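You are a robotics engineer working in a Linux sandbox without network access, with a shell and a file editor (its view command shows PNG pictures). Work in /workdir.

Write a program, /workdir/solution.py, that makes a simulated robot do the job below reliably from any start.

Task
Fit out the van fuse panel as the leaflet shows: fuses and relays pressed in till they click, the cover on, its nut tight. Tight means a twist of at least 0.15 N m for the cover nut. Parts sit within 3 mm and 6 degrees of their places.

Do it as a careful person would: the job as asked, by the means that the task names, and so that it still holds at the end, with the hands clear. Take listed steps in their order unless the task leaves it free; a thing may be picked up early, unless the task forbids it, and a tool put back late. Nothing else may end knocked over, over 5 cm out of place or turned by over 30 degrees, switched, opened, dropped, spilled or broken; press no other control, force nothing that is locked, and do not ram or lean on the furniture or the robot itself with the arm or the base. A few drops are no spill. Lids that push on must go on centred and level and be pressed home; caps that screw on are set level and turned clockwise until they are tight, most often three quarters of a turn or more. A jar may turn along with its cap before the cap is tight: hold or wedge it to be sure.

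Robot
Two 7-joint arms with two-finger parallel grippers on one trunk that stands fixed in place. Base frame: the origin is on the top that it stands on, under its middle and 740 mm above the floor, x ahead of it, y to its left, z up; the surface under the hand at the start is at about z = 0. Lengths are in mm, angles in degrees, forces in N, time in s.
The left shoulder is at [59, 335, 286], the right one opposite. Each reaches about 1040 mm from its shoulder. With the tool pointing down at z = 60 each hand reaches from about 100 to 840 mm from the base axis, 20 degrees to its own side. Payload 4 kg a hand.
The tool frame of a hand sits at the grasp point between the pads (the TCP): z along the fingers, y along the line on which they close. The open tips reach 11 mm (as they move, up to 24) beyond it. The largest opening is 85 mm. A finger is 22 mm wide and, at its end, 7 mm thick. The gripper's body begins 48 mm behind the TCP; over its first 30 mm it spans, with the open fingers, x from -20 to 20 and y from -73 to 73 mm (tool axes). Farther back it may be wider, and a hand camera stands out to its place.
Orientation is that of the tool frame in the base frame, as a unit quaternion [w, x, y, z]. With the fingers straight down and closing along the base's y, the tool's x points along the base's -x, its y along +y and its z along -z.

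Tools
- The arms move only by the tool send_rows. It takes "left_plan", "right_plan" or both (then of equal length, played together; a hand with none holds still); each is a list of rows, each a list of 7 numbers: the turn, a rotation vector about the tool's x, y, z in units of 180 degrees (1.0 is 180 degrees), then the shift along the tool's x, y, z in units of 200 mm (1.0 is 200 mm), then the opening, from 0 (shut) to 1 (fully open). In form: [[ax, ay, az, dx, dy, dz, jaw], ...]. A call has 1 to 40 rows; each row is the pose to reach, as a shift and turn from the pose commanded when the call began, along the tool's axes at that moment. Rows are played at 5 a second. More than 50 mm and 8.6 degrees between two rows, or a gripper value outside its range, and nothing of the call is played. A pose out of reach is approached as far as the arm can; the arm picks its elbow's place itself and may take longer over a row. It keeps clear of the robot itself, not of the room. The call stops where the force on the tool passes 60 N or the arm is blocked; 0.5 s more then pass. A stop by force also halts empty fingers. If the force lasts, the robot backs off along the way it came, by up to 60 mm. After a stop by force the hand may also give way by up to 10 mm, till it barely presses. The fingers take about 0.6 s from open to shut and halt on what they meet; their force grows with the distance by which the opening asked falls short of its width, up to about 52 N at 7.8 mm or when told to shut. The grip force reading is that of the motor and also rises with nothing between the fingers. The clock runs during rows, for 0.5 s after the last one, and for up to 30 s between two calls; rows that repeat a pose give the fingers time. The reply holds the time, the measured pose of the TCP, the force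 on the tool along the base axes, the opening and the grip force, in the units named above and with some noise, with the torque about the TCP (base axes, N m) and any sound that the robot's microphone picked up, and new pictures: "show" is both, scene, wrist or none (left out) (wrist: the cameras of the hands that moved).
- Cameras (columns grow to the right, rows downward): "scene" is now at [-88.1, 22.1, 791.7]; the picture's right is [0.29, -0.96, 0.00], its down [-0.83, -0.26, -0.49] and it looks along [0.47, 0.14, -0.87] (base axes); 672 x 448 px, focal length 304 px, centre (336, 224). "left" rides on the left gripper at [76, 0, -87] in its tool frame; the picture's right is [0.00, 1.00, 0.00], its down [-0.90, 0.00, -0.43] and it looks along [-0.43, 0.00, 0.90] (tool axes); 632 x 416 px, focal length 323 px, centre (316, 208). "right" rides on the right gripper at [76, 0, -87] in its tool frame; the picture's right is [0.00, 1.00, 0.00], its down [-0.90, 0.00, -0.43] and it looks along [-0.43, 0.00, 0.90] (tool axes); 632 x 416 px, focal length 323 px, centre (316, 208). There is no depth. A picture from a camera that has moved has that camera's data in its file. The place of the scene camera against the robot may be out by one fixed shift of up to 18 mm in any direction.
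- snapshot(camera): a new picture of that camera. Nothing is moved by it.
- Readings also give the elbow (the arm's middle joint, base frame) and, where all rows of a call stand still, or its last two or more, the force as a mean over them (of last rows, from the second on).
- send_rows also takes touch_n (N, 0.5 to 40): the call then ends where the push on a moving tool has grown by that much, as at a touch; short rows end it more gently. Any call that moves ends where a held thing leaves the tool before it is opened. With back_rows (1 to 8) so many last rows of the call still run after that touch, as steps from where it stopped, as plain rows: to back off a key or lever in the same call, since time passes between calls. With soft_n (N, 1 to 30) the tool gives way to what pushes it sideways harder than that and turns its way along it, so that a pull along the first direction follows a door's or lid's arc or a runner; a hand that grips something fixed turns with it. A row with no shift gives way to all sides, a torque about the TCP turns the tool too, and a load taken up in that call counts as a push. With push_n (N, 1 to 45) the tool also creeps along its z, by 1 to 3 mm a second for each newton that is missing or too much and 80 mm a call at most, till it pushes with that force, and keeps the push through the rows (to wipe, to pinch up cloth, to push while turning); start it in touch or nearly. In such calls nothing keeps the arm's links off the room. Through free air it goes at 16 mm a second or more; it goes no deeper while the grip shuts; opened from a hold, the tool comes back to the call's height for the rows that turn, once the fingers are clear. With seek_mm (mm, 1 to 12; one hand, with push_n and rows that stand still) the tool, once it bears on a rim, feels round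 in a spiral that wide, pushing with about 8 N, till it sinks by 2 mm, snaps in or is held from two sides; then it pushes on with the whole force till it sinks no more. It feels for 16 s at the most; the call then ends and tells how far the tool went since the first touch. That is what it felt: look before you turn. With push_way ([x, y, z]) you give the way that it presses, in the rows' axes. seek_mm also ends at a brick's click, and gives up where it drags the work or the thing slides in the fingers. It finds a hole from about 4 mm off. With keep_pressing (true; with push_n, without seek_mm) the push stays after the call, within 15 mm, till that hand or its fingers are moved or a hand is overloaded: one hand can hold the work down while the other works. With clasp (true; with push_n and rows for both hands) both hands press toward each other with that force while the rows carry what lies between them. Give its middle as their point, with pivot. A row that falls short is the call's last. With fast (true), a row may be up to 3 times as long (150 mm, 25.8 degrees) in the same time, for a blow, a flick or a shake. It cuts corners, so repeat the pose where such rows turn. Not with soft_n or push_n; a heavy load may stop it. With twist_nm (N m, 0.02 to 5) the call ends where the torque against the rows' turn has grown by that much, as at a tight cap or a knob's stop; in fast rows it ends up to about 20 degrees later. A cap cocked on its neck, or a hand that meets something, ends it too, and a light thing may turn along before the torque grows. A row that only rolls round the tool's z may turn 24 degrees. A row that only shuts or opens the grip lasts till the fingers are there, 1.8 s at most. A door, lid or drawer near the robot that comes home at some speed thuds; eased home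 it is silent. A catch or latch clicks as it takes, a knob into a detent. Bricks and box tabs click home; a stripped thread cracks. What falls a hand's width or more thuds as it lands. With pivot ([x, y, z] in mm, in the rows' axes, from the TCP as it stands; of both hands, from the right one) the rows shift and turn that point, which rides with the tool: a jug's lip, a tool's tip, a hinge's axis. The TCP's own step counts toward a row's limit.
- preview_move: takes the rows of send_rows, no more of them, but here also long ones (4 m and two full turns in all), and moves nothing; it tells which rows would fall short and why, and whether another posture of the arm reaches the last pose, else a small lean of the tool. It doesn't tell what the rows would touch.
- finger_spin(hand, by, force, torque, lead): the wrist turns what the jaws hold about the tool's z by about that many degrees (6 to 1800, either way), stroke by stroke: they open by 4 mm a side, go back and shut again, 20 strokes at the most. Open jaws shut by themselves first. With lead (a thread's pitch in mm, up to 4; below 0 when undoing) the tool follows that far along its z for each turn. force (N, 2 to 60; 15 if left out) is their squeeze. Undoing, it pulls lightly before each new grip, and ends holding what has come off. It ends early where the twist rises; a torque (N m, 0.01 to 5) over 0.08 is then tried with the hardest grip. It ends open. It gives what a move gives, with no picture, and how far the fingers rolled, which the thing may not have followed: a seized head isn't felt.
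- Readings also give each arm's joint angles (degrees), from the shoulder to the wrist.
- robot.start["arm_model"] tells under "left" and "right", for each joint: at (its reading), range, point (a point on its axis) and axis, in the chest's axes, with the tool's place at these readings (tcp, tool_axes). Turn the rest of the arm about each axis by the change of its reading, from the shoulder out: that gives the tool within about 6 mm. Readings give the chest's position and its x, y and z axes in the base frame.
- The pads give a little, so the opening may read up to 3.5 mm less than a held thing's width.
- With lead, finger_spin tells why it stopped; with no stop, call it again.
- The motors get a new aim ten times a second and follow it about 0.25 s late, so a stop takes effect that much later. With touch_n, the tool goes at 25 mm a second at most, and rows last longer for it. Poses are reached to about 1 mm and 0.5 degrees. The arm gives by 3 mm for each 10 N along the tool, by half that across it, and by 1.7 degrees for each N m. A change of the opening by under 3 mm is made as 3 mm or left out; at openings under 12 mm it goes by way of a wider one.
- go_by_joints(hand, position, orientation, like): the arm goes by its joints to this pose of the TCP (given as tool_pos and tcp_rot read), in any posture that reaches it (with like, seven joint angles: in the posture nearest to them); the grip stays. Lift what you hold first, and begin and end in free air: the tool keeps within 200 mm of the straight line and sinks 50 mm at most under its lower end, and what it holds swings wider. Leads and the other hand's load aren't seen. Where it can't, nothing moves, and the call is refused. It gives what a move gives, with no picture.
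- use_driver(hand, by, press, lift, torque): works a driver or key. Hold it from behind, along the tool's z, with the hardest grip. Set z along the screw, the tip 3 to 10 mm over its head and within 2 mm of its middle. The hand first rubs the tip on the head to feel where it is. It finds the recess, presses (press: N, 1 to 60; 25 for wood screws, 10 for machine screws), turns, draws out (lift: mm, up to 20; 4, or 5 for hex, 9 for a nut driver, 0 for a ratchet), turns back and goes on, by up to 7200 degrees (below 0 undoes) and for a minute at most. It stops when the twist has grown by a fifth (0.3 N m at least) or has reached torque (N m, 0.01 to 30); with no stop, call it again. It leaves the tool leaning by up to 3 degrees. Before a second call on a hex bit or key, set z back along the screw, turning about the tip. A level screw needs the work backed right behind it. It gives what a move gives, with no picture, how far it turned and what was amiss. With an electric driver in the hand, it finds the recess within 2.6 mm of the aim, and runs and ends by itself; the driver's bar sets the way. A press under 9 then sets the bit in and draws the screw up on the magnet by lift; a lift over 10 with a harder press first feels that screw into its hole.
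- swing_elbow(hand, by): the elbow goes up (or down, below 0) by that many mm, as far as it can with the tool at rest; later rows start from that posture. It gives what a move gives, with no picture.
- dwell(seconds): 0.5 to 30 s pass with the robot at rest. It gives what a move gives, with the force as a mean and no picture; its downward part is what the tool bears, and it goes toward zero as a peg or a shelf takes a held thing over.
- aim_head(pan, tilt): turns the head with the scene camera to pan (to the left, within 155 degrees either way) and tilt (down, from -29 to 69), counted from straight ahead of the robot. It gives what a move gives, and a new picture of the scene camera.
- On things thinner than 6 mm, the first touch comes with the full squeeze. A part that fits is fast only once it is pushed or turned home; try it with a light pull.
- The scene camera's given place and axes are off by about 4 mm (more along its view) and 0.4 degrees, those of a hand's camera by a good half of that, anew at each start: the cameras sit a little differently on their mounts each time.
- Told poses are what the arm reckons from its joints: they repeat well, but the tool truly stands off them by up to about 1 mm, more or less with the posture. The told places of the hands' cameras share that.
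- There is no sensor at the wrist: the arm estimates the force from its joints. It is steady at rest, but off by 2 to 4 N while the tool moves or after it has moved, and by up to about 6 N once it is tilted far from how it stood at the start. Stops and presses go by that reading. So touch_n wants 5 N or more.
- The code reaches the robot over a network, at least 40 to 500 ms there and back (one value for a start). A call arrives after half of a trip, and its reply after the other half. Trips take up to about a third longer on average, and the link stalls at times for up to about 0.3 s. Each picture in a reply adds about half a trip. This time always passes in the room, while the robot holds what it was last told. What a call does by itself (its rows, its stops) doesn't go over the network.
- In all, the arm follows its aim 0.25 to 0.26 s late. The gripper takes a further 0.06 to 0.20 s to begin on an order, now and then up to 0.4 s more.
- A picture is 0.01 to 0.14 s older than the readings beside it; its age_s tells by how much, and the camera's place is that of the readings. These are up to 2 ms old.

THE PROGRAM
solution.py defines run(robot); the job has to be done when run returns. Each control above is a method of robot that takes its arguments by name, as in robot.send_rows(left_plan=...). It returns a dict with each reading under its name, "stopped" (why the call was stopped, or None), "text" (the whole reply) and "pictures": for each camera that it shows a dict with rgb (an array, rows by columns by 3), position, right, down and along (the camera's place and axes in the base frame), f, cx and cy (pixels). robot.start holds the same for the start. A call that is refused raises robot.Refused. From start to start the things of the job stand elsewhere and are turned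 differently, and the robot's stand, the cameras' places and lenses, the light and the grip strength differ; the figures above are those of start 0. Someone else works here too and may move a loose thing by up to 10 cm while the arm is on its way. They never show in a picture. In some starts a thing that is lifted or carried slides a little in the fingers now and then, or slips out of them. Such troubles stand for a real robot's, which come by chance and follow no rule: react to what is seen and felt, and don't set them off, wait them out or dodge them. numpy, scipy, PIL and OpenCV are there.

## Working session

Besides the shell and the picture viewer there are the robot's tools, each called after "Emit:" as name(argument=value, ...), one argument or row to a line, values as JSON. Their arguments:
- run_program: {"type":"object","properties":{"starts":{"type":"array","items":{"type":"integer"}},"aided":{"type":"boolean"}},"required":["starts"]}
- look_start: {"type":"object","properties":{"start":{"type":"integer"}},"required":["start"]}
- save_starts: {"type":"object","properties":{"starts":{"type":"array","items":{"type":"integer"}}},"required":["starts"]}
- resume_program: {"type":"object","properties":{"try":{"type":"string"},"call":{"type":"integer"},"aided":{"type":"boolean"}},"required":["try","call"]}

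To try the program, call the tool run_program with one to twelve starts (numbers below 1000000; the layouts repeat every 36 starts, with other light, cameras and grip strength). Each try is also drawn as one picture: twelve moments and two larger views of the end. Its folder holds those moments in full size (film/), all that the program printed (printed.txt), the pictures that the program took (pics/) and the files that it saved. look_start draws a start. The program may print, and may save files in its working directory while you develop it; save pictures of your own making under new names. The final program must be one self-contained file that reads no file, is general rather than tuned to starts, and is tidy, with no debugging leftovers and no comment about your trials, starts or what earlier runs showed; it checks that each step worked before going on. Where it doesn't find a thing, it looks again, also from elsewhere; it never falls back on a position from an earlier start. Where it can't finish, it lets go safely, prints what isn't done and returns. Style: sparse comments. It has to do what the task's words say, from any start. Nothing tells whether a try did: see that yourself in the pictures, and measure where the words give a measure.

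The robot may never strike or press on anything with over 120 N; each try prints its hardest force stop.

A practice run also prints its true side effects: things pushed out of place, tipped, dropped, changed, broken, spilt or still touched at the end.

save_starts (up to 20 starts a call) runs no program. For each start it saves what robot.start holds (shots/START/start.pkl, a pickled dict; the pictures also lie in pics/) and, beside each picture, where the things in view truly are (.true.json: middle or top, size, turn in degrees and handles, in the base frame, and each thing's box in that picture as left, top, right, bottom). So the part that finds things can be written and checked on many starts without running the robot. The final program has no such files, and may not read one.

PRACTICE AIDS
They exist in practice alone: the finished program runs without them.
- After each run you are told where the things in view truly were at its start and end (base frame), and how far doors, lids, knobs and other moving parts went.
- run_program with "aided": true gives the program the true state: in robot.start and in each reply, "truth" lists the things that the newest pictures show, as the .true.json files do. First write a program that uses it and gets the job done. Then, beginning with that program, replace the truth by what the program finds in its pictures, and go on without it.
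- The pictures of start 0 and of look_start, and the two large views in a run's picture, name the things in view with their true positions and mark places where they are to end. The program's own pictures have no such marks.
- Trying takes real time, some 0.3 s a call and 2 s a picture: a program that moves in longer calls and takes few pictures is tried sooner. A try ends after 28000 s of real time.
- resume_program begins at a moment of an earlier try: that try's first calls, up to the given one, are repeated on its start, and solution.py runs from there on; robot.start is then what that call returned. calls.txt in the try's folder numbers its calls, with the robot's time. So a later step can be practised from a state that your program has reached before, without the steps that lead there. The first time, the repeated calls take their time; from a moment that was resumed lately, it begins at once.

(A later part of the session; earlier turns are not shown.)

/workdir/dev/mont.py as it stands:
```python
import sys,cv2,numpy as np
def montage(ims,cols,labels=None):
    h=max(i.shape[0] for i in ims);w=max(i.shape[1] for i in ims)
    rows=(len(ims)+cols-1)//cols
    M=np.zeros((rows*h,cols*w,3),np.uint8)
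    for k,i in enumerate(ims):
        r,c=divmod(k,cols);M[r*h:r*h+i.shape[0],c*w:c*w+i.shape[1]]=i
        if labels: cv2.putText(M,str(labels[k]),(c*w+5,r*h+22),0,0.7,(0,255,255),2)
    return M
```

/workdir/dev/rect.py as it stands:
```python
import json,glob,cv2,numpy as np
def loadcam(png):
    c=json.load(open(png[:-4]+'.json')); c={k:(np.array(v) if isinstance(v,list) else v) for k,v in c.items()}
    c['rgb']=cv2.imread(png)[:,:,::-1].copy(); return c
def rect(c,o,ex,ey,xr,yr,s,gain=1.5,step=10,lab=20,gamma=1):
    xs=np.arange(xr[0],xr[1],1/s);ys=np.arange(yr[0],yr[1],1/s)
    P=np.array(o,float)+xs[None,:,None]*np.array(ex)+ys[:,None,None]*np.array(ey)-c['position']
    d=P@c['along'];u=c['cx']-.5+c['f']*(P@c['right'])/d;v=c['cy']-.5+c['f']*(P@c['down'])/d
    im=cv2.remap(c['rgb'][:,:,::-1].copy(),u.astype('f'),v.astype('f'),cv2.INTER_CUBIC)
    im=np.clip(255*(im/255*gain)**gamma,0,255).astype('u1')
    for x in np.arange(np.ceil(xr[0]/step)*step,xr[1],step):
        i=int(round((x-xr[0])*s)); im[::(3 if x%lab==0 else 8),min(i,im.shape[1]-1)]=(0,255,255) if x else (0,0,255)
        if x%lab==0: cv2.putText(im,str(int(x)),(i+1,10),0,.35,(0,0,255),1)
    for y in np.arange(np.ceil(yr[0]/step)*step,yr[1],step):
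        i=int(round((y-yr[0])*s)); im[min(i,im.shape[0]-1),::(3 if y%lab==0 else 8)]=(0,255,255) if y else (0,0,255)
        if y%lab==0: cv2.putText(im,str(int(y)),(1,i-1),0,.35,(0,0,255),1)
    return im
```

```bash
cd /workdir/dev; cat src/80_job.py
```

```text
# The leaflet's steps: what goes where along the panel.
STEPS = [("yellow fuse", -72), ("green fuse", -48), ("yellow fuse", -24), ("orange fuse", 24), ("red fuse", 48),
         ("blue fuse", 72), ("relay", -112), ("relay", 112), ("cover", 0), ("nut", 0)]
# Height when seated, how far above that it stops if it misses its hole, the play that frees it from the fingers,
# and the forces with which the fingers can push it.
Fit = collections.namedtuple("Fit", "height rim play forces")
FITS = {FUSE: Fit(POCKET_FLOOR + 10.65, 12.7, 4.3, (33, 33)), RELAY: Fit(POCKET_FLOOR + 12.5, 11, 6, (33, 38, 38)),
        COVER: Fit(LEDGE, 18, 14, ()), NUT: Fit(STUD_TOP - 3, 10, 9, ())}
NUT_WIDTH, NUT_TWIST, NUT_LEAD = 24.4, 0.3, 1.0
USELESS = 400  # the cost of a grip that serves only to lay a part elsewhere


def seats(model, x):
    """The places of a part in the panel's frame that count as the same."""
    return [flat(x, 0, yaw, FITS[model].height) for yaw in range(0, 360, 30 if model is NUT else 180)]


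def grasps(thing):
    """Tool poses that take a resting thing, each with a cost and the width between the pads."""
    model, pose = thing.model, thing.pose
    heights = pose(model.corners)[:, 2]
    axes = {COVER: [Y], NUT: [turn(Z, yaw) @ X for yaw in range(0, 180, 30)] + [Z]}.get(model, [X, Y, Z])
    shifts = {COVER: (20, 40), NUT: (6,)}.get(model, (5, 10, 14))
    for axis in axes:
        closing, extent = pose.R @ axis, model.corners @ axis
        if abs(closing[2]) > 0.6:
            continue
        middle = pose(model.body.middle + axis * (extent.max() + extent.min()) / 2)
        level = unit(np.cross(closing, Z))
        down = np.cross(closing, level)
        lows = sorted({max(heights.min() + 1, heights.max() - depth) for depth in (18, 10)})
        length = np.ptp(pose(model.body.corners()) @ level)
        for tilt, shift, low in itertools.product(range(-60, 61, 15), (0, *shifts, *np.negative(shifts)), lows):
            a = np.radians(tilt)
            way = np.cos(a) * down + np.sin(a) * level
            tip = middle + (shift + 11 * np.sign(a) * (np.cos(a) - np.cos(2 * a))) * level
            tip += down * (low + 11 * abs(np.sin(a)) + 7 * abs(closing[2]) - middle[2]) / down[2]
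            cost = 0.7 * abs(tilt) + 45 * abs(shift) / shifts[-1] + 4 * (low - lows[0]) + 60 * abs(closing[2])
            if abs(shift) < length / 2 + 4:
                for side in (closing, -closing):
                    yield cost, frame(tip, way, side).back(tip_reach(np.ptp(extent))), np.ptp(extent)


def head_grips(model, tilt):
    """Grips from the head's side, by which a small part can be set in."""
    overlap = {FUSE: 9, RELAY: 11, NUT: 10}[model]
    for side, a in itertools.product((X, -X, Y, -Y), np.radians(sorted({tilt, -tilt}))):
        level = np.cross(side, Z)
        tip = (model.body.half[2] - overlap + 5 * abs(np.sin(a))) * Z + 8 * np.sin(a) * level
        yield frame(tip, np.sin(a) * level - np.cos(a) * Z, side).back(tip_reach(2 * abs(model.body.half @ side))).inv


def hands_apart(model, given, taken):
    """Whether a second hand can take this grip while the first holds the thing by that."""
    first, second = Room(hand_blocks(Pose(), span(model, given))), given * taken.inv
    skin = second(hand_skin(round(span(model, taken) + 12)))
    balls = placed(WRIST_BALLS, second)
    return first.gap(np.vstack([skin, skin - 25 * second.R[:, 2]]), 10).min() > 1.5 \
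        and (first.gap(balls[:, :3]) - balls[:, 3]).min() > 8


class Fitter(Mover):
    """Does the job. `slot` is the place along the panel that is being fitted, `hint` where its part was last known."""

    def __init__(self, robot):
        super().__init__(robot)
        self.slot, self.hint = None, None

    def seatings(self, arm, thing, grip):
        """The strokes that put the thing, held by this grip, into its seat; each has the seat for its index."""
        model, room = thing.model, self.room(thing)
        opening, lift = span(model, grip) + FITS[model].play, (100 if model is COVER else 80) * Z
        ends = [(seat, self.panel.pose * seat * grip.inv) for seat in seats(model, self.slot)]
        ends = [(seat, end, hand_gap(room, end, opening, lift)) for seat, end in ends if end.R[2, 2] < -0.66]
        ends = [(seat, end, 10 * max(0, 2 - gap) + 100 * (end.R[2, 2] > -0.8)) for seat, end, gap in ends if gap > -1]
        found = self.strokes(arm, [(end.shifted(lift), end) for _, end, _ in ends], opening, placed(model.balls, grip), thing)
        return sorted((s._replace(cost=s.cost + ends[s.index][2], index=ends[s.index][0]) for s in found), key=lambda s: s.cost)

    def taker_grips(self, taker, thing):
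        """The most upright grips by which this hand could set the thing in, each with its cost."""
        for tilt in (0, 15, 30) if thing.model is not COVER else ():
            grips = [(strokes[0].cost + tilt, grip) for grip in head_grips(thing.model, tilt)
                     if (strokes := self.seatings(taker, thing, grip))]
            if grips:
                return grips
        return []

    def plan_pick(self, thing):
        """The best stroke for picking the thing up, with the opening for its index."""
        room, best = self.room(thing), None
        ready = {arm: self.taker_grips(self.other(arm), thing) for arm in self.arms}
        candidates = list(grasps(thing))
        for least, most in ((0, 25), (25, 50), (50, 999)):
            if best and best.cost < least + 130:
                break
            clear = []
            for cost, end, width in candidates:
                for play in (14, 6) if least <= cost < most else ():
                    gap = hand_gap(room, end, min(width + play, FULL_OPEN), -80 * end.R[:, 2])
                    if gap > 1.5:
                        clear.append((cost + 4 * (14 - play) + 4 * max(0, 2.4 - gap), end, width + play))
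                        break
            for arm in self.arms:
                found = self.strokes(arm, [(end.back(80), end) for _, end, _ in clear], max(arm.width, 44), None, thing)
                for stroke in sorted(cheapest(found), key=lambda s: s.cost + clear[s.index][0]):
                    cost, grip = stroke.cost + clear[stroke.index][0], stroke.end.inv * thing.pose
                    if best and cost >= best.cost:
                        break
                    ways = [0.4 * max(0, way.cost - 50) + 80 * (way.end.R[2, 2] > -0.8) for way in self.seatings(arm, thing, grip)]
                    cost += min(ways or [20 + 0.4 * extra for extra, taken in ready[arm] if hands_apart(thing.model, grip, taken)],
                                default=USELESS)
                    if not best or cost < best.cost:
                        best = stroke._replace(cost=cost, index=clear[stroke.index][2])
        return best

    def reluctance(self, thing):
        """Of like parts, one that lies on the panel comes first, one that is only dimly seen last."""
        return 300 * max(0, 0.4 - thing.sharp * thing.fit) - 500 * (Room(self.panel.blocks()).gap(thing.pose.p) < 25)

    def pick(self, name):
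        hover = None
        for _ in range(10):
            self.find(name, self.hint)
            plans = [(self.plan_pick(thing), thing) for thing in self.named(name)[:3]]
            plan, thing = min(plans, key=lambda p: p[0].cost + self.reluctance(p[1]) if p[0] else 1e9)
            self.hint = thing.pose.p
            there = plan and hover and hover.arm is plan.arm and np.abs(plan.q_start - plan.arm.q).max() < 45 \
                and np.less(hover.start.apart(plan.start), (35, 32)).all()
            if there and (thing.sure or thing.studied):
                return self.grasp(plan, thing)
            if plan and not there:
                self.goto(plan)
                self.notice(self.look(plan.arm))
                hover = plan
            elif thing.studied:
                thing.studied = False
                break
            else:
                self.study(name, thing.pose.p)
                hover = None
        raise Failed(f"there is no way to take the {name}")

    def grasp(self, plan, thing):
        arm, grip = plan.arm, plan.end.inv * thing.pose
        width, thing.studied = span(thing.model, grip), False
        self.move(arm, plan.start, plan.end.back(45), jaw=plan.index, step=12, hold=0)
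        self.move(arm, plan.end, step=5, touch_n=10)
        if arm.pose.apart(plan.end)[0] < 3:
            self.move(arm, jaw=width - 3 if thing.model is COVER else 0, hold=3)
            arm.held, arm.grip = thing, arm.pose.inv * thing.pose
            arm.grip.p[1] = grip.p[1]
            if arm.holds():
                self.move(arm, arm.aim.shifted(10 * Z), plan.start, step=10)
                return
            arm.held = None
            self.move(arm, jaw=plan.index, hold=3)
        self.move(arm, plan.start, step=12)
        raise Failed(f"the {thing.name} wasn't where the fingers went")

    def plan_meeting(self, giver, grips):
        """The giver's stroke to where the other hand can take the thing by one of these grips."""
        taker, thing = self.other(giver), giver.held
        side = np.sign(giver.chain.points[0, 1])
        upright = frame((0, 0, 0), Z, np.cross(Z, giver.grip.R[2] + 0.01 * X)).R.T
        for z in (150, 260, 380):
            turns = [turn(Z, yaw - 90 * side) @ turn(Y, lean) @ upright for yaw, lean in grid((-60, -30, 0, 30, 60), (30, 55, 85))]
            places = [Pose((x, y, z), R) for x, y in grid((240, 340, 440), (-110, 0, 110)) for R in turns]
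            pairs = [(end.back(60), end) for end in (place * giver.grip.inv for place in places)]
            gives = cheapest(self.strokes(giver, pairs, giver.width + 14, giver.load()))[:45]
            best = None
            for extra, grip in grips:
                ends = [places[give.index] * grip.inv for give in gives]
                for take in self.strokes(taker, [(end.back(60), end) for end in ends], span(thing.model, grip) + 12):
                    cost = extra + take.cost + gives[take.index].cost
                    if (not best or cost < best[0]) and self.arms_apart(gives[take.index], take):
                        best = cost, gives[take.index]
            if best:
                return best[1]
        raise Failed("the hands can't meet")

    @staticmethod
    def arms_apart(one, other):
        a, b = (s.arm.balls([s.q_start, s.q_end]).transpose(1, 0, 2) for s in (one, other))
        return min(ball_gap(p[:ARM_END].reshape(-1, 4), q.reshape(-1, 4)) for p, q in ((a, b), (b, a))) > 25

    def hand_over(self, giver, grips):
        taker, thing = self.other(giver), giver.held
        give = self.plan_meeting(giver, grips)
        self.goto(give._replace(start=give.end, q_start=give.q_end))
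        self.gauge(giver)
        grips = [(extra, grip) for extra, grip in grips if hands_apart(thing.model, giver.grip, grip)]
        opening = max([span(thing.model, grip) + 12 for _, grip in grips], default=0)
        takes = self.strokes(taker, [(end.back(60), end) for end in (thing.pose * grip.inv for _, grip in grips)], opening)
        takes.sort(key=lambda take: take.cost + grips[take.index][0])
        take = next((take for take in takes if self.arms_apart(give, take)), None)
        if not take:
            raise Failed(f"the {thing.name} lies awry in the hand")
        grip = grips[take.index][1]
        width = span(thing.model, grip)
        self.travel(take)
        self.move(taker, take.end.back(25), jaw=width + 12, step=10, hold=3)
        self.move(taker, take.end, step=5, touch_n=10)
        if taker.pose.apart(take.end)[0] < 3 and giver.holds():
            self.move(taker, jaw=0, hold=3)
            if abs(taker.width - width) < 3:
                giver.held, taker.held, taker.grip = None, thing, grip
                self.move(giver, jaw=giver.width + 14, hold=3)
                self.move(giver, give.start, step=12)
                return
            self.move(taker, jaw=width + 12, hold=3)
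        self.move(taker, take.start, step=12)
        raise Failed(f"the {taker.name} hand didn't get the {thing.name}")

    def insert(self, stroke, troubles):
        arm, thing = stroke.arm, stroke.arm.held
        fit = FITS[thing.model]
        self.goto(stroke)
        seat = self.panel_in(self.gauge(arm)) * stroke.index
        home, opening = seat * arm.grip.inv, arm.width + fit.play
        if hand_gap(self.room(), home, opening, 60 * Z) < -1.5 or home.apart(stroke.end)[1] > 20:
            raise Failed(f"the {thing.name} lies awry in the hand")
        self.move(arm, home.shifted(stroke.start.p - stroke.end.p), step=12, hold=0)
        self.move(arm, home.shifted((fit.rim + 9) * Z), step=5, touch_n=12)
        self.keep(arm)
        if arm.pose.p[2] > home.p[2] + fit.rim + 12 or not self.enter(arm, home, fit, 4 + 1.5 * troubles):
            self.move(arm, arm.pose.shifted(25 * Z), stroke.start, step=8)
            raise Failed(f"the {thing.name} didn't go home")
        self.move(arm, jaw=opening, hold=3)
        arm.held, thing.pose = None, seat
        self.move(arm, arm.aim.shifted(25 * Z), step=10)
        thing.fitted = not fit.forces or self.snapped or self.press(arm, thing)
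        self.move(arm, stroke.start, step=12)
        if not thing.fitted:
            raise Failed(f"the {thing.name} doesn't click")

    def enter(self, arm, home, fit, seek):
        """Lower the held thing into its seat, feeling for the way in if need be; tells whether it has found it."""
        self.snapped = False
        self.move(arm, home, step=2, touch_n=7)
        mouth = home.p[2] + np.clip(arm.pose.p[2] - home.p[2] - 2.2, fit.rim - 3.5, fit.rim - 1.2)
        for options in ({"hold": 7}, {"hold": 4, "seek_mm": seek}):
            if arm.pose.p[2] > mouth and not self.snapped:
                self.push(arm, 21 if fit.forces else 7, **options)
        inside = arm.pose.p[2] < mouth
        for newtons in (8, 11):
            if inside and not fit.forces and arm.pose.p[2] > home.p[2] + 2.5:
                rocked = [arm.aim.nudged(np.r_[0, 0, 0, 0, 0, np.radians(0.7 * k)]) for k in (0, 1, 2, 1, 0, -1, -2, -1, 0)]
                self.push(arm, newtons, *rocked, hold=5)
        self.drive(arm, fit.forces if inside else ())
        if inside and arm.held.model is NUT:
            self.move(arm, arm.aim.shifted(-5 * Z), step=1, touch_n=6)
            if arm.pose.p[2] < home.p[2] - 3.2:  # with its collar up, the nut slips past the thread
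                arm.grip = frame(arm.grip.p, -arm.grip.R[:, 2], Y)
                return False
        return self.snapped or inside if fit.forces else arm.pose.p[2] < home.p[2] + 2.5

    def drive(self, arm, forces, more=0):
        """Press with one force after the other till it clicks, giving way and stirring to free a jam; then ease off."""
        shift = np.zeros(3)
        for k, newtons in enumerate(forces):
            if not self.snapped:
                step = 0.25 * arm.force * (1, 1, 0) * (k > 0)
                ring = [arm.aim.shifted(step + 2 * turn(Z, a) @ X) for a in range(0, 361, 30) if k]
                self.push(arm, newtons, *ring, arm.aim.shifted(step), hold=4 if k else 8)
                shift += step
        if more and not self.snapped:
            self.move(arm, arm.aim.shifted(-GIVE * more * Z), step=1, hold=3)
        if arm.force[2] > 6:
            self.push(arm, 3, arm.aim.shifted(-shift), hold=6)

    def feel(self, arm, point):
        """Come down on the point with the shut fingers until they touch; gives the tool's height for the point itself."""
        R = arm.aim.R
        end = Pose(point - R @ (-11 * np.clip(5 * R[2, 0], -1, 1), 0, tip_reach(0)), R)
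        self.move(arm, end.shifted(16 * Z), jaw=0, step=10, hold=4)
        self.move(arm, end.shifted(-3 * Z), step=2, touch_n=8)
        return end.p[2]

    def press(self, arm, thing):
        """Press a fuse or relay home by its head; tells whether it is."""
        for more in (0, 9):
            home = self.feel(arm, thing.pose(thing.model.body.half * Z))
            if arm.pose.p[2] < home - 2:
                return False
            self.drive(arm, (45, 45), more)
            height = arm.pose.p[2] - home
            self.move(arm, arm.pose.shifted(15 * Z), step=8)
            if self.snapped:
                return True
        return abs(height) < 1

    def layings(self, arm, opening):
        """Strokes that lay the held thing on a free spot, first those where the hands reach it well."""
        model, grip, room = arm.held.model, arm.grip, self.room()
        flips = [np.eye(3), turn(Z, 180)] + [turn(X, 180)] * (model is NUT)
        R = min((model.rests[0][0] @ flip @ grip.R.T for flip in flips), key=lambda R: R[2, 2])
        R = turn(np.cross(R[:, 2], -Z) + 1e-9, max(0, np.degrees(np.arccos(np.clip(-R[2, 2], -1, 1))) - 50)) @ R
        lowest = (np.vstack([grip(model.corners), hand_skin(round(arm.width))]) @ R[2]).min()
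        reach = cdist(self.cells, [a.foot[0].p * (1, 1, 0) for a in self.free])
        costs = (np.maximum(340 - reach, 0) + np.maximum(reach - 600, 0)).sum(1) + 0.1 * norm(self.cells - arm.pose.p)
        costs += 4 * np.maximum(85 - room.gap(self.cells + 8 * Z), 0) + 4 * np.maximum(90 - self.inset(self.cells), 0)
        costs += 100 * np.maximum(0.6 - self.seen, 0) + 300 * (norm(self.cells - self.hint) < 60)
        for _ in range(25):
            spot, ends = self.cells[costs.argmin()], []
            costs[norm(self.cells - spot) < 50] = np.inf
            for yaw in range(0, 360, 30 if model is not COVER else 15):
                turned = turn(Z, yaw) @ R
                end = Pose(spot - (turned @ grip.p) * (1, 1, 0) + (1.5 - lowest) * Z, turned)
                balls = placed(model.balls, end * grip)
                if (room.gap(balls[:, :3]) - balls[:, 3]).min() > 4 and self.inset(balls).min() > 45 \
                        and hand_gap(room, end, opening + 10, -80 * turned[:, 2]) > 1.5:
                    ends.append(end)
            yield from cheapest(self.strokes(arm, [(end.back(80), end) for end in ends], opening, arm.load()))

    def put_down(self, arm):
        """Lay the held thing on the table, if possible so that it can be taken from there to its seat."""
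        thing, grip, opening = arm.held, arm.grip, min(arm.width + 14, FULL_OPEN)
        options = []
        for stroke in itertools.islice(self.layings(arm, opening), 40):
            plan = self.plan_pick(Thing(thing.name, thing.model, stroke.end * grip))
            options.append((plan.cost if plan else np.inf, stroke))
            if min(cost for cost, _ in options) < 100 + 8 * len(options):
                break
        if not options:
            raise Failed(f"there is no room to put the {thing.name} down")
        stroke = min(options, key=lambda option: option[0])[1]
        self.goto(stroke)
        self.notice(self.look(arm))
        balls = placed(thing.model.balls, stroke.end * grip)
        if (self.room().gap(balls[:, :3]) - balls[:, 3]).min() < 0 or hand_gap(self.room(), stroke.end, opening, 0 * Z) < 1:
            raise Failed("the spot isn't free")
        self.move(arm, stroke.end.back(25), step=12, hold=0)
        self.move(arm, stroke.end, step=3, touch_n=8)
        self.move(arm, jaw=opening, hold=3)
        arm.held, thing.sharp, self.hint = None, 0.3, thing.pose.p
        self.move(arm, stroke.start, step=12)

    def lose(self, arm):
        """Look for a thing that has left the hand."""
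        thing, self.hint = arm.held, arm.held.pose.p * (1, 1, 0)
        self.things.remove(thing)
        arm.held, self.seen[:], self.refuted, self.guesses = None, 0, [], [(thing.name, self.hint)]
        number = len(self.named(thing.name)) + 1
        self.move(arm, jaw=60, hold=3)
        self.notice(self.look(arm))
        self.notice(self.look())
        self.find(thing.name, self.hint, number)

    def fit(self, name, slot):
        self.slot, self.hint, self.misses, troubles = slot, self.panel.pose.p, [], 0
        for _ in range(40):
            arm = next((arm for arm in self.arms if arm.held), None)
            try:
                if arm and not arm.holds():
                    self.call("dwell", seconds=1.5)
                if arm is None:
                    self.pick(name)
                elif arm.width < arm.jaw + 1.5:
                    self.lose(arm)
                elif troubles > (0 if name == "cover" else 2) or not arm.holds():
                    self.put_down(arm)
                    if slot:
                        self.study(name, self.panel.pose((slot, 0, BLOCK_TOP)))
                elif strokes := self.seatings(arm, arm.held, arm.grip):
                    return self.insert(strokes[0], troubles)
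                elif grips := [(extra, grip) for extra, grip in self.taker_grips(self.other(arm), arm.held)
                               if hands_apart(arm.held.model, arm.grip, grip)]:
                    self.hand_over(arm, grips)
                else:
                    self.put_down(arm)
                troubles = 0
            except Failed as trouble:
                print(f"{trouble}; trying again")
                troubles += 1
                self.misses.append(self.attempt)
                if troubles % 4 == 0:
                    self.stand_aside()
        raise Stuck(f"the {name} couldn't be fitted")

    def plan_turning(self, nut):
        """The best stroke down to the nut, with the angle by which the hand can roll from there for its index."""
        ends = [Pose(nut.pose.p + (tip_reach(NUT_WIDTH) - 3) * Z, turn(Z, yaw) @ DOWN) for yaw in range(0, 360, 30)]
        room, options = self.room(nut), []
        for arm in self.arms:
            found = self.strokes(arm, [(end.back(70), end) for end in ends], 40, None, nut)
            Q, R, good, sweeps = np.array([s.q_end for s in found]), np.array([s.end.R for s in found]), True, 0
            for angle in range(15, 166, 15) if found else ():
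                Q, reached = arm.chain.settle(Q, ends[0].p, R @ turn(Z, angle), 3)
                good &= reached & (arm.chain.slack(Q) > 8) & (room.clearance(arm.balls(Q)[:, :WRIST_END]) > 8)
                sweeps += 15 * good
            options += [s._replace(cost=s.cost - sweeps[k], index=int(sweeps[k]) - 15) for k, s in enumerate(found)]
        options = [stroke for stroke in options if stroke.index >= 30]
        if not options:
            raise Failed("no hand can turn the nut")
        return min(options, key=lambda s: s.cost)

    def tighten(self, nut):
        stroke = self.plan_turning(nut)
        arm, sweep = stroke.arm, stroke.index
        self.goto(stroke, [(*stroke.end((0, 0, -120)), 125)])
        stud = self.panel_in(self.look(arm))(STUD_TOP * Z)
        end = Pose((*stud[:2], stroke.end.p[2]), stroke.end.R)
        self.move(arm, end.back(25), jaw=38, step=12, hold=2)
        self.move(arm, end, step=4, touch_n=10)
        try:
            for turned in range(0, 3600, sweep):
                if arm.width < 30:
                    self.move(arm, jaw=38, hold=2)
                self.move(arm, end.back(-min(NUT_LEAD * turned / 360, 5)), jaw=38)
                stop = self.call("finger_spin", hand=arm.name, by=sweep, force=20, torque=NUT_TWIST, lead=NUT_LEAD)["stopped"]
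                arm.aim = arm.pose
                if arm.width < NUT_WIDTH - 5:
                    self.things.remove(nut)
                    self.seen[:], self.refuted = 0, []
                    raise Failed("the nut has come off")
                if stop:
                    break
            self.move(arm, jaw=40, hold=3)
            self.move(arm, arm.aim.shifted(25 * Z), step=12)
            if "twist" not in (stop or "") or self.feel(arm, stud) + 2 < arm.pose.p[2]:
                raise Failed("the nut isn't tight on the cover")
        finally:
            self.move(arm, arm.pose.shifted(60 * Z), step=12)

    def secure(self):
        for _ in range(4):
            if not any(thing.name == "nut" and thing.fitted for thing in self.things):
                self.fit("nut", 0)
            try:
                return self.tighten(next(thing for thing in self.things if thing.name == "nut" and thing.fitted))
            except Failed as trouble:
                print(f"{trouble}; trying again")
                self.misses.append(self.attempt)
        raise Stuck("the nut couldn't be tightened")

    def retire(self):
        """Let go of whatever is held and take the hands clear."""
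        for arm in self.arms:
            for _ in range(4):
                try:
                    if arm.held:
                        self.put_down(arm)
                    self.park(arm, np.array([(*self.panel.pose.p, 200)]))
                    break
                except Failed as trouble:
                    print(trouble)
                    self.misses.append(self.attempt)


def run(robot):
    fitter = Fitter(robot)
    left = [f"{name} at {slot} mm" if slot else name for name, slot in STEPS] + ["tightening the nut"]
    try:
        fitter.survey()
        for step in STEPS:
            fitter.fit(*step)
            left.pop(0)
        fitter.secure()
        left.pop(0)
    except (Failed, Stuck) as trouble:
        print(trouble)
    if fitter.named("panel"):
        fitter.retire()
    print("Not done: " + ", ".join(left) if left else "The panel is fitted out.")
```

```bash
cd /workdir/dev; cat data.py t2.py mkx.sh q.sh p.py; ls; ls exp; ls /workdir /workdir/tries 2>/dev/null | head -100
```

```text
from dl import *
exec(open('/workdir/dev/exp/common.py').read())
def load(s):
    st=pickle.load(open(f'/workdir/shots/{s}/start.pkl','rb'))
    T={c:json.load(open(f'/workdir/shots/{s}/pics/000_{c}.true.json'))['things'] for c in ('scene','left','right')}
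    allt={}
    for c in T:
        for t in T[c]: allt[(t['name'],tuple(t['centre']))]=t
    return st,T,list(allt.values())
def panel_guess(things):
    h=[t for t in things if t['name']=='fuse holder']; r=[t for t in things if t['name']=='relay holder']
    return h,r
class Rob:
    class Refused(Exception): pass
def setup(s,cls=None):
    S,T,A=load(s); r=Rob(); r.start=S; D=(cls or Scene)(r)
    V=[D.view(S['pictures'][c],a) for c,a in zip(('scene','left','right'),[None]+D.arms)]
    return D,V,[true_thing(t) for t in A]
def yawerr(a,b,sym): return (yaw_of(a)-yaw_of(b)+sym/2)%sym-sym/2
def boxes(im,v,things,col,s=1):
    for t in things:
        bs=t.model.boxes
        if t.model is LEAFLET: segs=[(np.array((x,y,0.)),np.array((x,38,265.))) for x in(-210,210) for y in(-96,96)]+[(np.array((-210,y,z)),np.array((210,y,z))) for y,z in((96,0.),(-96,0.),(38,265.))]
        else: segs=[e[:2] for b in (bs if t.model in(FUSE,RELAY) else [t.model.body]) for e in b.edges()]
        for a,b in segs:
            P=t.pose(np.array([a,b]))
            if v.pose.inv(P)[:,2].min()<20: continue
            uv=((v.project(P)+.5)*s-.5)*16
            cv2.line(im,*[tuple(int(c) for c in np.clip(u,-99999,99999)) for u in uv],col,1,cv2.LINE_AA,4)
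    return im
def pic(v,s=1): return cv2.resize(np.clip(v.colour[:,:,::-1]*110,0,255).astype('u1'),None,fx=s,fy=s,interpolation=cv2.INTER_CUBIC)
MODELS={**{k:v[0] for k,v in SMALL.items()},**{k:v[0] for k,v in LARGE.items()}}
class Replay:
    def __init__(self,run,cls=None):
        d=(glob.glob(f'/workdir/runs/{run}')+glob.glob(f'/workdir/runs/{run}*'))[0]; self.s=int(d.split('start')[-1]); self.rec=pickle.load(open(d+'/records.pkl','rb'))
        r=Rob(); r.start=load(self.s%36)[0]; self.D=(cls or Fitter)(r)
    def at(self,i,fixes=None):
        r=self.rec[i]; D=self.D; D.things=[]
        for t in r['things']:
            x=Thing(t['name'],MODELS[t['name']],Pose(*t['pose']),t['sharp'],t['fit']); x.fitted=t['fitted']; x.studied=t.get('studied',False); D.things.append(x)
        for l,f in zip([D.head]+[a.lens for a in D.arms],fixes or r['fixes']): l.fix=Pose(*f)
        D.head.shift=r.get('shift',np.zeros(3))
        for a,s in zip(D.arms,r['arms']):
            a.q,a.pose,a.width=s['q'],Pose(*s['pose']),s['width']; a.aim=a.pose; a.held=None if s['held'] is None else D.things[s['held']]; a.grip=s['grip'] and Pose(*s['grip'])
        if r['table'] is not None and D.cells is None and i>5:
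            D.table=r['table']; D.cells=CELLS[D.inset(CELLS)>0]; D.seen=np.zeros(len(D.cells))
        D.slot=r['slot']; pic=dict(r['pic']); pic['rgb']=cv2.imdecode(pic['rgb'],1)
        v=D.view(pic,r['arm'] and D.arms[HANDS.index(r['arm'])]); v.truth=r['truth']; v.n=r['n']; v.raw=Pose(pic['position'],v.told.R); return v
from data import *
R=Replay('036_start3')
ims=[]
last=None
for i,r in enumerate(R.rec[:400]):
    if r['table'] is not None and (last is None or len(last)!=len(r['table']) or (last!=r['table']).any()):
        last=r['table']; P=[t for t in r['things'] if t['name']=='panel']
        if P: c=Pose(*P[0]['pose']).inv(np.pad(last,((0,0),(0,1)))); print(i,r['n'],c.min(0)[:2].round(),c.max(0)[:2].round())
sc=[i for i,r in enumerate(R.rec) if 'look_round' in r['stack']][:3]
st=[i for i,r in enumerate(R.rec) if r['n'] in range(102,152) and r['arm']]
for i in sc+[st[0],st[4],st[-1]]:
    v=R.at(i); im=np.clip(v.rgb[:,:,::-1]*1.4,0,255).astype('u1').copy(); T=R.rec[sc[-1]+1]['table']
    for a,b in zip(T,np.roll(T,-1,0)):
        P=np.pad(np.linspace(a,b,40),((0,0),(0,1))); 
        for p in P[v.pose.inv(P)[:,2]>30]: cv2.circle(im,tuple(int(c) for c in v.project(p)),1,(0,0,255),-1)
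    ims.append(cv2.resize(im,(448,298)))
cv2.imwrite('/workdir/view/a.png',np.vstack([np.hstack(ims[:3]),np.hstack(ims[3:])]))
#!/bin/bash
# mkx.sh body... -> debug build with these bodies
cd /workdir/dev/exp; (cat d1_nomain.py; for b in "$@"; do cat ${b}_body.py; done; sed -n '/^_run=run/,$p' d1.py) > x.py; ../mk.sh x; python3 -m py_compile /workdir/solution.py
#!/bin/bash
# q.sh run [width] : terse log
python3 /workdir/dev/p.py $1 'park|panel_in|width|look_at|fix|finger_spin|hand_over|insert (l|r)|done|LOSE|something fell;|studied False|\]        [a-z ]+\[[^]]*\] up \[[^]]*\] sharp [0-9.]+ fit [0-9.]+ (d|no)|push_n|touch$|gauge [a-z]+ w' | awk '/FIT/{f=1} f' | sed -E 's/ +/ /g; s/ sharp [0-9.]+//; s/; trying again//' | cut -c1-${2:-130} | uniq -c | sed -E 's/^ +1 //'
import sys,re,glob
d=sys.argv[1]+('' if 'start' in sys.argv[1] else '*'); f=(glob.glob(f'/workdir/runs/{d}/log.txt')+glob.glob(f'/workdir/runs/{d}/printed.txt'))[0]
last=None; out=[]
for l in open(f):
    l=l.rstrip(); m=re.search(r'\| hardest press of base, trunk or arm so far: (\d+) N',l)
    new=m and m.group(1)!=last
    if m: last=m.group(1)
    l=re.sub(r'\| hardest press of base, trunk or arm so far: \d+ N ?','',l); l=re.sub(r'\| stops so far: \d+(, the hardest at \d+ N)? ?','',l)
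    l=l.replace(' (the readings are from after the stop); the commanded pose is now the measured one','')
    if new: l+=f' <<<PRESS {last}'
    if '   . ' in l and not new and '|' not in l and 'push_n' not in l: continue
    if len(sys.argv)>2 and re.search(sys.argv[2],l): continue
    print(l[:210])
c1.py
c10.py
c11.py
c12.py
c13.py
c14.py
c15.py
c16.py
c17.py
c18.py
c19.py
c2.py
c20.py
c21.py
c22.py
c23.py
c24.py
c25.py
c26.py
c27.py
c28.py
c29.py
c3.py
c4.py
c5.py
c6.py
c7.py
c8.py
c9.py
data.py
dl.py
e.py
ed.py
exp
fix3.pkl
fix3b.pkl
m1.py
m2.py
m3.py
m4.py
mk.sh
mkx.sh
mock.py
mont.py
p.py
q.sh
rect.py
show.py
src
src_v1
src_v2
src_v3
src_v4
t1.py
t2.py
t3.py
t4.py
x1.py
x2.py
x3.py
x4.py
x5.py
x6.py
xlib.py
common.py
d1.py
d1_nomain.py
d2.py
d3_body.py
e1.py
e10.py
e10_body.py
e2.py
e3.py
e4.py
e5.py
e6.py
e7.py
e8.py
e9.py
e9_body.py
spin.py
x.py
/workdir:
__pycache__
dev
pics
runs
shots
solution.py
start0
view
```

```bash
cd /workdir/dev; cat exp/d1.py; cat mock.py; cat dl.py; ls /workdir/runs | tail -30
```

```text
import time as _time
_Fitter=Fitter
import builtins
_LOG=[]
def print(*a): _LOG.append(' '.join(map(str,a)))
def _yawerr(a,b,sym): return (yaw_of(a)-yaw_of(b)+sym/2)%sym-sym/2
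class Fitter(_Fitter):
    clock=0; ncall=0; truth=[]
    def call(self,control,**a):
        try: r=super().call(control,**a)
        except Failed as e:
            self.say('REFUSED',e,{k:np.round(v,1) for k,v in a.items() if k in('like','position')},[x.q for x in self.arms]); raise
        self.clock=r.get('clock',self.clock); self.ncall+=1
        if r.get('truth') is not None and r.get('pictures'): self.truth=r['truth']
        extra=[l for l in r.get('text','').split('\n') if 'joints allow' not in l and not any(l.startswith(k) for k in('left_','right_','clock','chest','head pan','picture')) and l.strip()]
        if r.get('stopped') or (extra and control!='snapshot') or 'push_n' in a:
            h=a.get('hand') or ('left' if 'left_plan' in a else 'right'); arm=self.arms[HANDS.index(h)]
            self.say('   .',control,h,{k:v for k,v in a.items() if k.endswith(('_n','_mm'))},'p',arm.pose.p,'F',arm.force,'w',arm.width,'|',' | '.join(extra).replace('the force on the tool changed by as much as was asked; the commanded pose now lies on the row\'s line, as far along as the tool got','touch')[:300])
        return r
    def say(self,*a): print(f'[{self.ncall} {self.clock:.0f}s]',*a)
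    def err(self,t):
        T=[true_thing(x) for x in self.truth if x['name']!='brown fuse']
        T=[x for x in T if x.name==t.name]
        if not T: return 'no truth'
        x=min(T,key=lambda x:norm(x.pose.p-t.pose.p))
        ax=2 if t.model in(FUSE,RELAY) and abs(x.pose.R[2,2])<0.7 else 0
        return f'd {t.pose.p-x.pose.p} yaw {_yawerr(t.pose.R[:,ax],x.pose.R[:,ax],360 if ax==2 else 180):.1f}'
    def listing(self):
        for t in self.things:
            if not t.fitted: self.say('      ',t.name,t.pose.p,f'up {t.pose.R[2].round(1)} sharp {t.sharp:.2f} fit {t.fit:.2f}',self.err(t))
    def survey(self):
        self.truth=self.robot.start.get('truth',[])
        t=_time.process_time(); super().survey(); self.truth=self.robot.start.get('truth',[])
        self.say('survey cpu',_time.process_time()-t,'panel',self.panel.pose.p,yaw_of(self.panel.pose.R[:,0]))
        for l in [self.head]+[a.lens for a in self.arms]: self.say('   fix',l.fix.p,np.degrees(l.fix.rotvec))
        self.listing()
    def fit(self,name,slot):
        self.say('=== FIT',name,slot); super().fit(name,slot)
    def grasp(self,plan,thing):
        self.say('grasp',thing.name,plan.arm.name,f'cost {plan.cost:.0f} tilt {np.degrees(np.arccos(-plan.end.R[2,2].clip(-1,1))):.0f} open {plan.index:.0f} sharp {thing.sharp:.2f} fit {thing.fit:.2f} up {thing.pose.R[2].round(1)}',thing.pose.p,self.err(thing))
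        super().grasp(plan,thing); self.say('   width',plan.arm.width)
    def gauge(self,a):
        g=a.grip; v=super().gauge(a); h=a.grip; t=a.held
        T=[x for x in self.truth if x['name']=={'relay':'plug-in relay','nut':'cover nut','cover':'fuse cover'}.get(t.name,t.name)]
        c=(a.pose*g)((t.model.corners.min(0)+t.model.corners.max(0))/2)
        d=T and min(((np.array(x['centre'])-c)@a.pose.R for x in T),key=norm)
        if h is not g or (T and norm(d)>2.2): self.say('gauge',a.name,*(('SLID',h.p-g.p,np.degrees(Pose(R=h.R@g.R.T).rotvec)) if h is not g else ()),'w',a.width,'| true shift',d,'down',-Z@a.pose.R)
        return v
    def study(self,name,point):
        self.say('STUDY',name,point); super().study(name,point)
        for t in self.named(name): self.say('      ',t.name,t.pose.p,f'up {t.pose.R[2].round(2)} sharp {t.sharp:.2f} fit {t.fit:.2f} studied {t.studied}',self.err(t))
    def press(self,arm,thing): self.say('PRESS'); return super().press(arm,thing)
    def scan(self): self.say('SCAN'); super().scan(); self.listing()
    def panel_in(self,view):
        p=super().panel_in(view); d=self.panel.pose.inv*p
        self.say('panel_in',d.p,np.degrees(d.rotvec[2]).round(2)); return p
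    def hand_over(self,giver,grips):
        self.say('hand_over',giver.name); super().hand_over(giver,grips); self.say('   width',self.other(giver).width)
    def insert(self,stroke,seek):
        self.say('insert',stroke.arm.name); super().insert(stroke,seek); self.say('   done')
    def put_down(self,arm): self.say('PUT_DOWN',arm.name); super().put_down(arm)
    def lose(self,arm): self.say('LOSE',arm.name,arm.held.pose.p,'panel frame',self.panel.pose.inv(arm.held.pose.p)); super().lose(arm)
    def park(self,arm,avoid): self.say('park',arm.name); super().park(arm,avoid)
    def look_at(self,point,*a,**k): self.say('look_at',np.array(point)); return super().look_at(point,*a,**k)
    def tighten(self,nut): self.say('tighten'); super().tighten(nut)
    def swing(self,arm,q,target=None):
        q0=arm.q; ok=super().swing(arm,q,target)
        if not ok: self.say('BUMP',arm.name,'from',q0,'to',q,'at',arm.q,arm.pose.apart(target or arm.chain.tool(q)),self.back and self.panel.pose.inv(arm.balls(arm.q)[0,[8,14,18],:3]).round().tolist())
        return ok
    records=[]
    def view(self,picture,arm=None):
        v=super().view(picture,arm)
        pic=dict(picture); pic['rgb']=cv2.imencode('.png',np.ascontiguousarray(picture['rgb']))[1]
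        P=lambda p:None if p is None else (p.p,p.R)
        import sys; f=sys._getframe(1); stack=[]
        while f and len(stack)<6: stack.append(f.f_code.co_name); f=f.f_back
        self.records.append(dict(n=self.ncall,pic=pic,arm=arm and arm.name,stack=stack,truth=self.truth,slot=getattr(self,'slot',None),
            shift=self.head.shift.copy(),fixes=[P(l.fix) for l in [self.head]+[a.lens for a in self.arms]],
            arms=[dict(q=a.q,pose=P(a.pose),width=a.width,grip=P(a.grip),held=a.held and self.things.index(a.held)) for a in self.arms],
            things=[dict(name=t.name,pose=P(t.pose),sharp=t.sharp,fit=t.fit,fitted=t.fitted,studied=t.studied) for t in self.things],table=self.table))
        return v
_run=run
def run(robot):
    try: _run(robot)
    finally:
        pickle.dump(Fitter.records,open('records.pkl','wb')); open('log.txt','w').write('\n'.join(_LOG)+'\n')
        builtins.print(sum('trying again' in l for l in _LOG),'retries;',_LOG[-1][:200])
from data import *
import time,traceback
class MockRobot:
    class Refused(Exception): pass
    def __init__(self,s):
        self.start,_,A=load(s); self.truth=[true_thing(t) for t in A if t['name']!='brown fuse']
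        self.ch={h:Chain(self.start,h) for h in HANDS}
        self.q={h:np.array(self.start[h+'_joint angles'],float) for h in HANDS}
        self.pose={h:self.ch[h].tool(self.q[h]) for h in HANDS}
        self.w={h:85.2 for h in HANDS}; self.t=0; self.n=0; self.pics=0; self.F=None; self.log=[]; self.worst=99; self.spins=0; self.exposed=0; self.deep=(0,)
    def reply(self,text='',stopped=None):
        r={'text':text,'stopped':stopped,'clock':self.t}; self.n+=1
        for h in HANDS:
            x,y,z,w=Rotation.from_matrix(self.pose[h].R).as_quat()
            r.update({h+'_tool_pos':self.pose[h].p,h+'_tcp_rot':[w,x,y,z],h+'_joint angles':self.q[h].copy(),h+'_width':self.w[h],h+'_wrist_force':[0,0,0]})
        return r
    def send_rows(self,left_plan=None,right_plan=None,**o):
        h='left' if left_plan else 'right'; rows=left_plan or right_plan; P=self.pose[h]
        assert len(rows)<=40,len(rows)
        if o.get('touch_n')==6:
            self.flips=getattr(self,'flips',0)+1
            if self.flips>int(os.environ.get('FLIP',0)): return self.reply()
        for r in rows:
            T=P*Pose(np.array(r[3:6])*200,Rotation.from_rotvec(np.array(r[:3])*np.pi).as_matrix())
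            Q,ok=self.ch[h].settle([self.q[h]],T.p,T.R)
            if not ok[0]:
                if self.ch[h].slack(Q)[0]<-3 or self.ch[h].tool(Q[0]).apart(T)[0]>2: self.log.append(f'SHORT {h} slack {self.ch[h].slack(Q)[0]:.0f}'); break
            self.q[h]=Q[0]; self.pose[h]=T
        self.t+=len(rows)*0.2+0.5
        jaw=rows[-1][6]*85.2; arm=self.F.arms[HANDS.index(h)]
        near=[t for t in self.F.things if t.model in FITS and norm(t.pose(t.model.body.middle)-self.pose[h]((0,0,20)))<(60 if t.model is COVER else 24) and not (t.fitted and t.model is not NUT)]
        self.w[h]=jaw
        if arm.held: self.w[h]=max(jaw,span(arm.held.model,arm.grip))
        elif near: 
            t=min(near,key=lambda t:norm(t.pose.p-self.pose[h]((0,0,20)))); self.w[h]=max(jaw,span(t.model,self.pose[h].inv*t.pose))
        return self.reply('heard: snap' if 'push_n' in o else '')
    def go_by_joints(self,hand,position,orientation,like):
        w,*v=orientation; T=Pose(position,Rotation.from_quat([*v,w]).as_matrix())
        self.t+=1+np.abs(like-self.q[hand]).max()/50
        arm=self.F.arms[HANDS.index(hand)]; b=arm.balls(like)[0]; lee=self.F.room().leeway(b)
        if lee.min()<0:
            self.exposed+=1
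            if lee.min()<self.deep[0]: self.deep=(round(lee.min()),hand[0],int(lee.argmin()),self.F.panel.pose.inv(b[lee.argmin(),:3]).round(),self.n)
            if VERB: builtins.print(hand,round(lee.min()),lee.argmin(),self.F.panel.pose.inv(b[lee.argmin(),:3]).round(),self.F.panel.pose.inv(b[[8,14,18],:3]).round().tolist())
        self.q[hand]=np.array(like); self.pose[hand]=T
        return self.reply()
    def finger_spin(self,hand,**k):
        self.spins+=1; self.w[hand]=36; return self.reply(stopped='twist' if self.spins>2 else None)
class Mock(Fitter):
    def look(self,arm=None):
        self.robot.pics+=1
        class V: pass
        v=V(); v.arm=arm; return v
    def notice(self,view):
        for t in self.things: t.sure=True
    def gauge(self,arm): self.keep(arm); return self.look(arm)
    def panel_in(self,view): return self.panel.pose
    def survey(self):
        V=[self.view(self.robot.start['pictures'][c],a) for c,a in zip(('scene','left','right'),[None]+self.arms)]
        self.lay_out(V); self.chart(V,LARGE); self.seen[:]=1
        T=self.robot.truth; names={t.name for t in T}
        P=self.panel; yaw=round(yaw_of(P.pose.R[:,0])/45)*45; P.pose=flat(*P.pose.p[:2],yaw)
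        for t in T:
            if t.name in('fuse holder','relay holder'): P.pose=t.pose*Pose(R=np.eye(3)) ; P.pose=flat(*t.pose.p[:2],yaw)*Pose((350 if 'fuse' in t.name else -260,35,0))
        self.things=[P]+T
        if 'leaflet' not in names: self.chart(V,['leaflet'])
        for n,x in (('fuse holder',-350),('relay holder',260)):
            if n not in names: self.things.append(Thing(n,LARGE[n][0],P.pose*Pose((x,-35,0)),9,1))
        self.fence()
        for arm in self.free: self.look_at(self.panel.pose((0, 0, BLOCK_TOP)), 270, self.panel.pose(PANEL.corners), (), [arm])
    def find(self,name,near):
        if not self.named(name): raise Stuck('hidden')
    def grasp(self,plan,thing):
        self.robot.log.append(f'{plan.arm.name[0].upper()}{plan.cost:.0f}/t{np.degrees(np.arccos(-plan.end.R[2,2].clip(-1,1))):.0f}/w{plan.index-span(thing.model,plan.end.inv*thing.pose):.0f}'); super().grasp(plan,thing)
    def put_down(self,arm): self.robot.log.append('PUT'); super().put_down(arm)
    def park(self,arm,avoid): self.robot.log.append('p'); super().park(arm,avoid)
    def plan_meeting(self,g,grips):
        s=super().plan_meeting(g,grips); self.robot.log.append(f'm{(s.end*g.grip).p[2]:.0f}'); return s
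    def plan_turning(self,nut):
        s=super().plan_turning(nut); self.robot.log.append(f'sweep{s.index}'); return s
    def feel(self,arm,point):
        return super().feel(arm,point)
    def insert(self,stroke,seek): self.robot.log.append(f'i{stroke.arm.name[0].upper()}{stroke.cost:.0f}/t{np.degrees(np.arccos(-stroke.end.R[2,2].clip(-1,1))):.0f}'); super().insert(stroke,seek)
def print(*a):
    if R: R.log.append('<'+' '.join(map(str,a))+'>')
import builtins,data,dl
dl.print=print
R=None; VERB=len(sys.argv)>2
if __name__=='__main__':
  for s in eval(sys.argv[1]):
    R=MockRobot(s); F=Mock(R); R.F=F; t0=time.time()
    try:
        F.survey()
        for step in STEPS:
            R.log.append('| '+step[0][:3])
            try: F.fit(*step)
            except Stuck as e:
                R.log.append(f'STUCK({e})')
                for a in F.arms:
                    if a.held: F.things.remove(a.held); a.held=None
        F.secure(); F.retire()
    except Exception as e: R.log.append('EXC '+traceback.format_exc()[-700:])
    builtins.print(s,f'cpu {time.time()-t0:.0f}s sim {R.t:.0f}s calls {R.n} pics {R.pics} exposed {R.exposed} deep {R.deep}',' '.join(R.log)[:1500],flush=True)
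import glob,json,pickle,sys,os
sys.path.insert(0,'/workdir/dev')
from mont import montage
from rect import loadcam,rect
for _f in sorted(glob.glob('/workdir/dev/src/*.py')): exec(compile(open(_f).read(),_f,'exec'))
np.set_printoptions(precision=2,suppress=True,linewidth=200)
def draw(view,items,s=2,gain=1.5,crop=None,col=(0,0,255)):
    im=cv2.resize(np.clip(view.rgb[:,:,::-1]*gain,0,255).astype('u1'),None,fx=s,fy=s,interpolation=cv2.INTER_CUBIC)
    al=[]
    for shape,pose in items:
        seen,_=shape.visible(pose.inv(view.pose.p)); P=pose(shape.points[seen]);
        uv=(view.project(P)+.5)*s-.5; al.append(uv)
        for u,v in uv:
            if 0<=u<im.shape[1]-1 and 0<=v<im.shape[0]-1: im[int(round(v)),int(round(u))]=col; im[int(round(v))+0,int(round(u))+(s>2)]=col
    if crop:
        c=np.vstack(al).mean(0).astype(int) if len(np.vstack(al)) else (0,0)
        im=cv2.getRectSubPix(im,(crop,crop),(float(c[0]),float(c[1])))
    return im
023_start22
024_start22
025_start1
025_start22
026_start1
026_start32
027_start32
028_start32
029_start32
030_start1
031_start0
031_start14
031_start28
031_start7
032_start1
032_start22
032_start25
032_start31
032_start35
032_start5
033_start3
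033_start31
033_start5
034_start3
034_start31
034_start5
035_start32
036_start19
036_start3
036_start32
```

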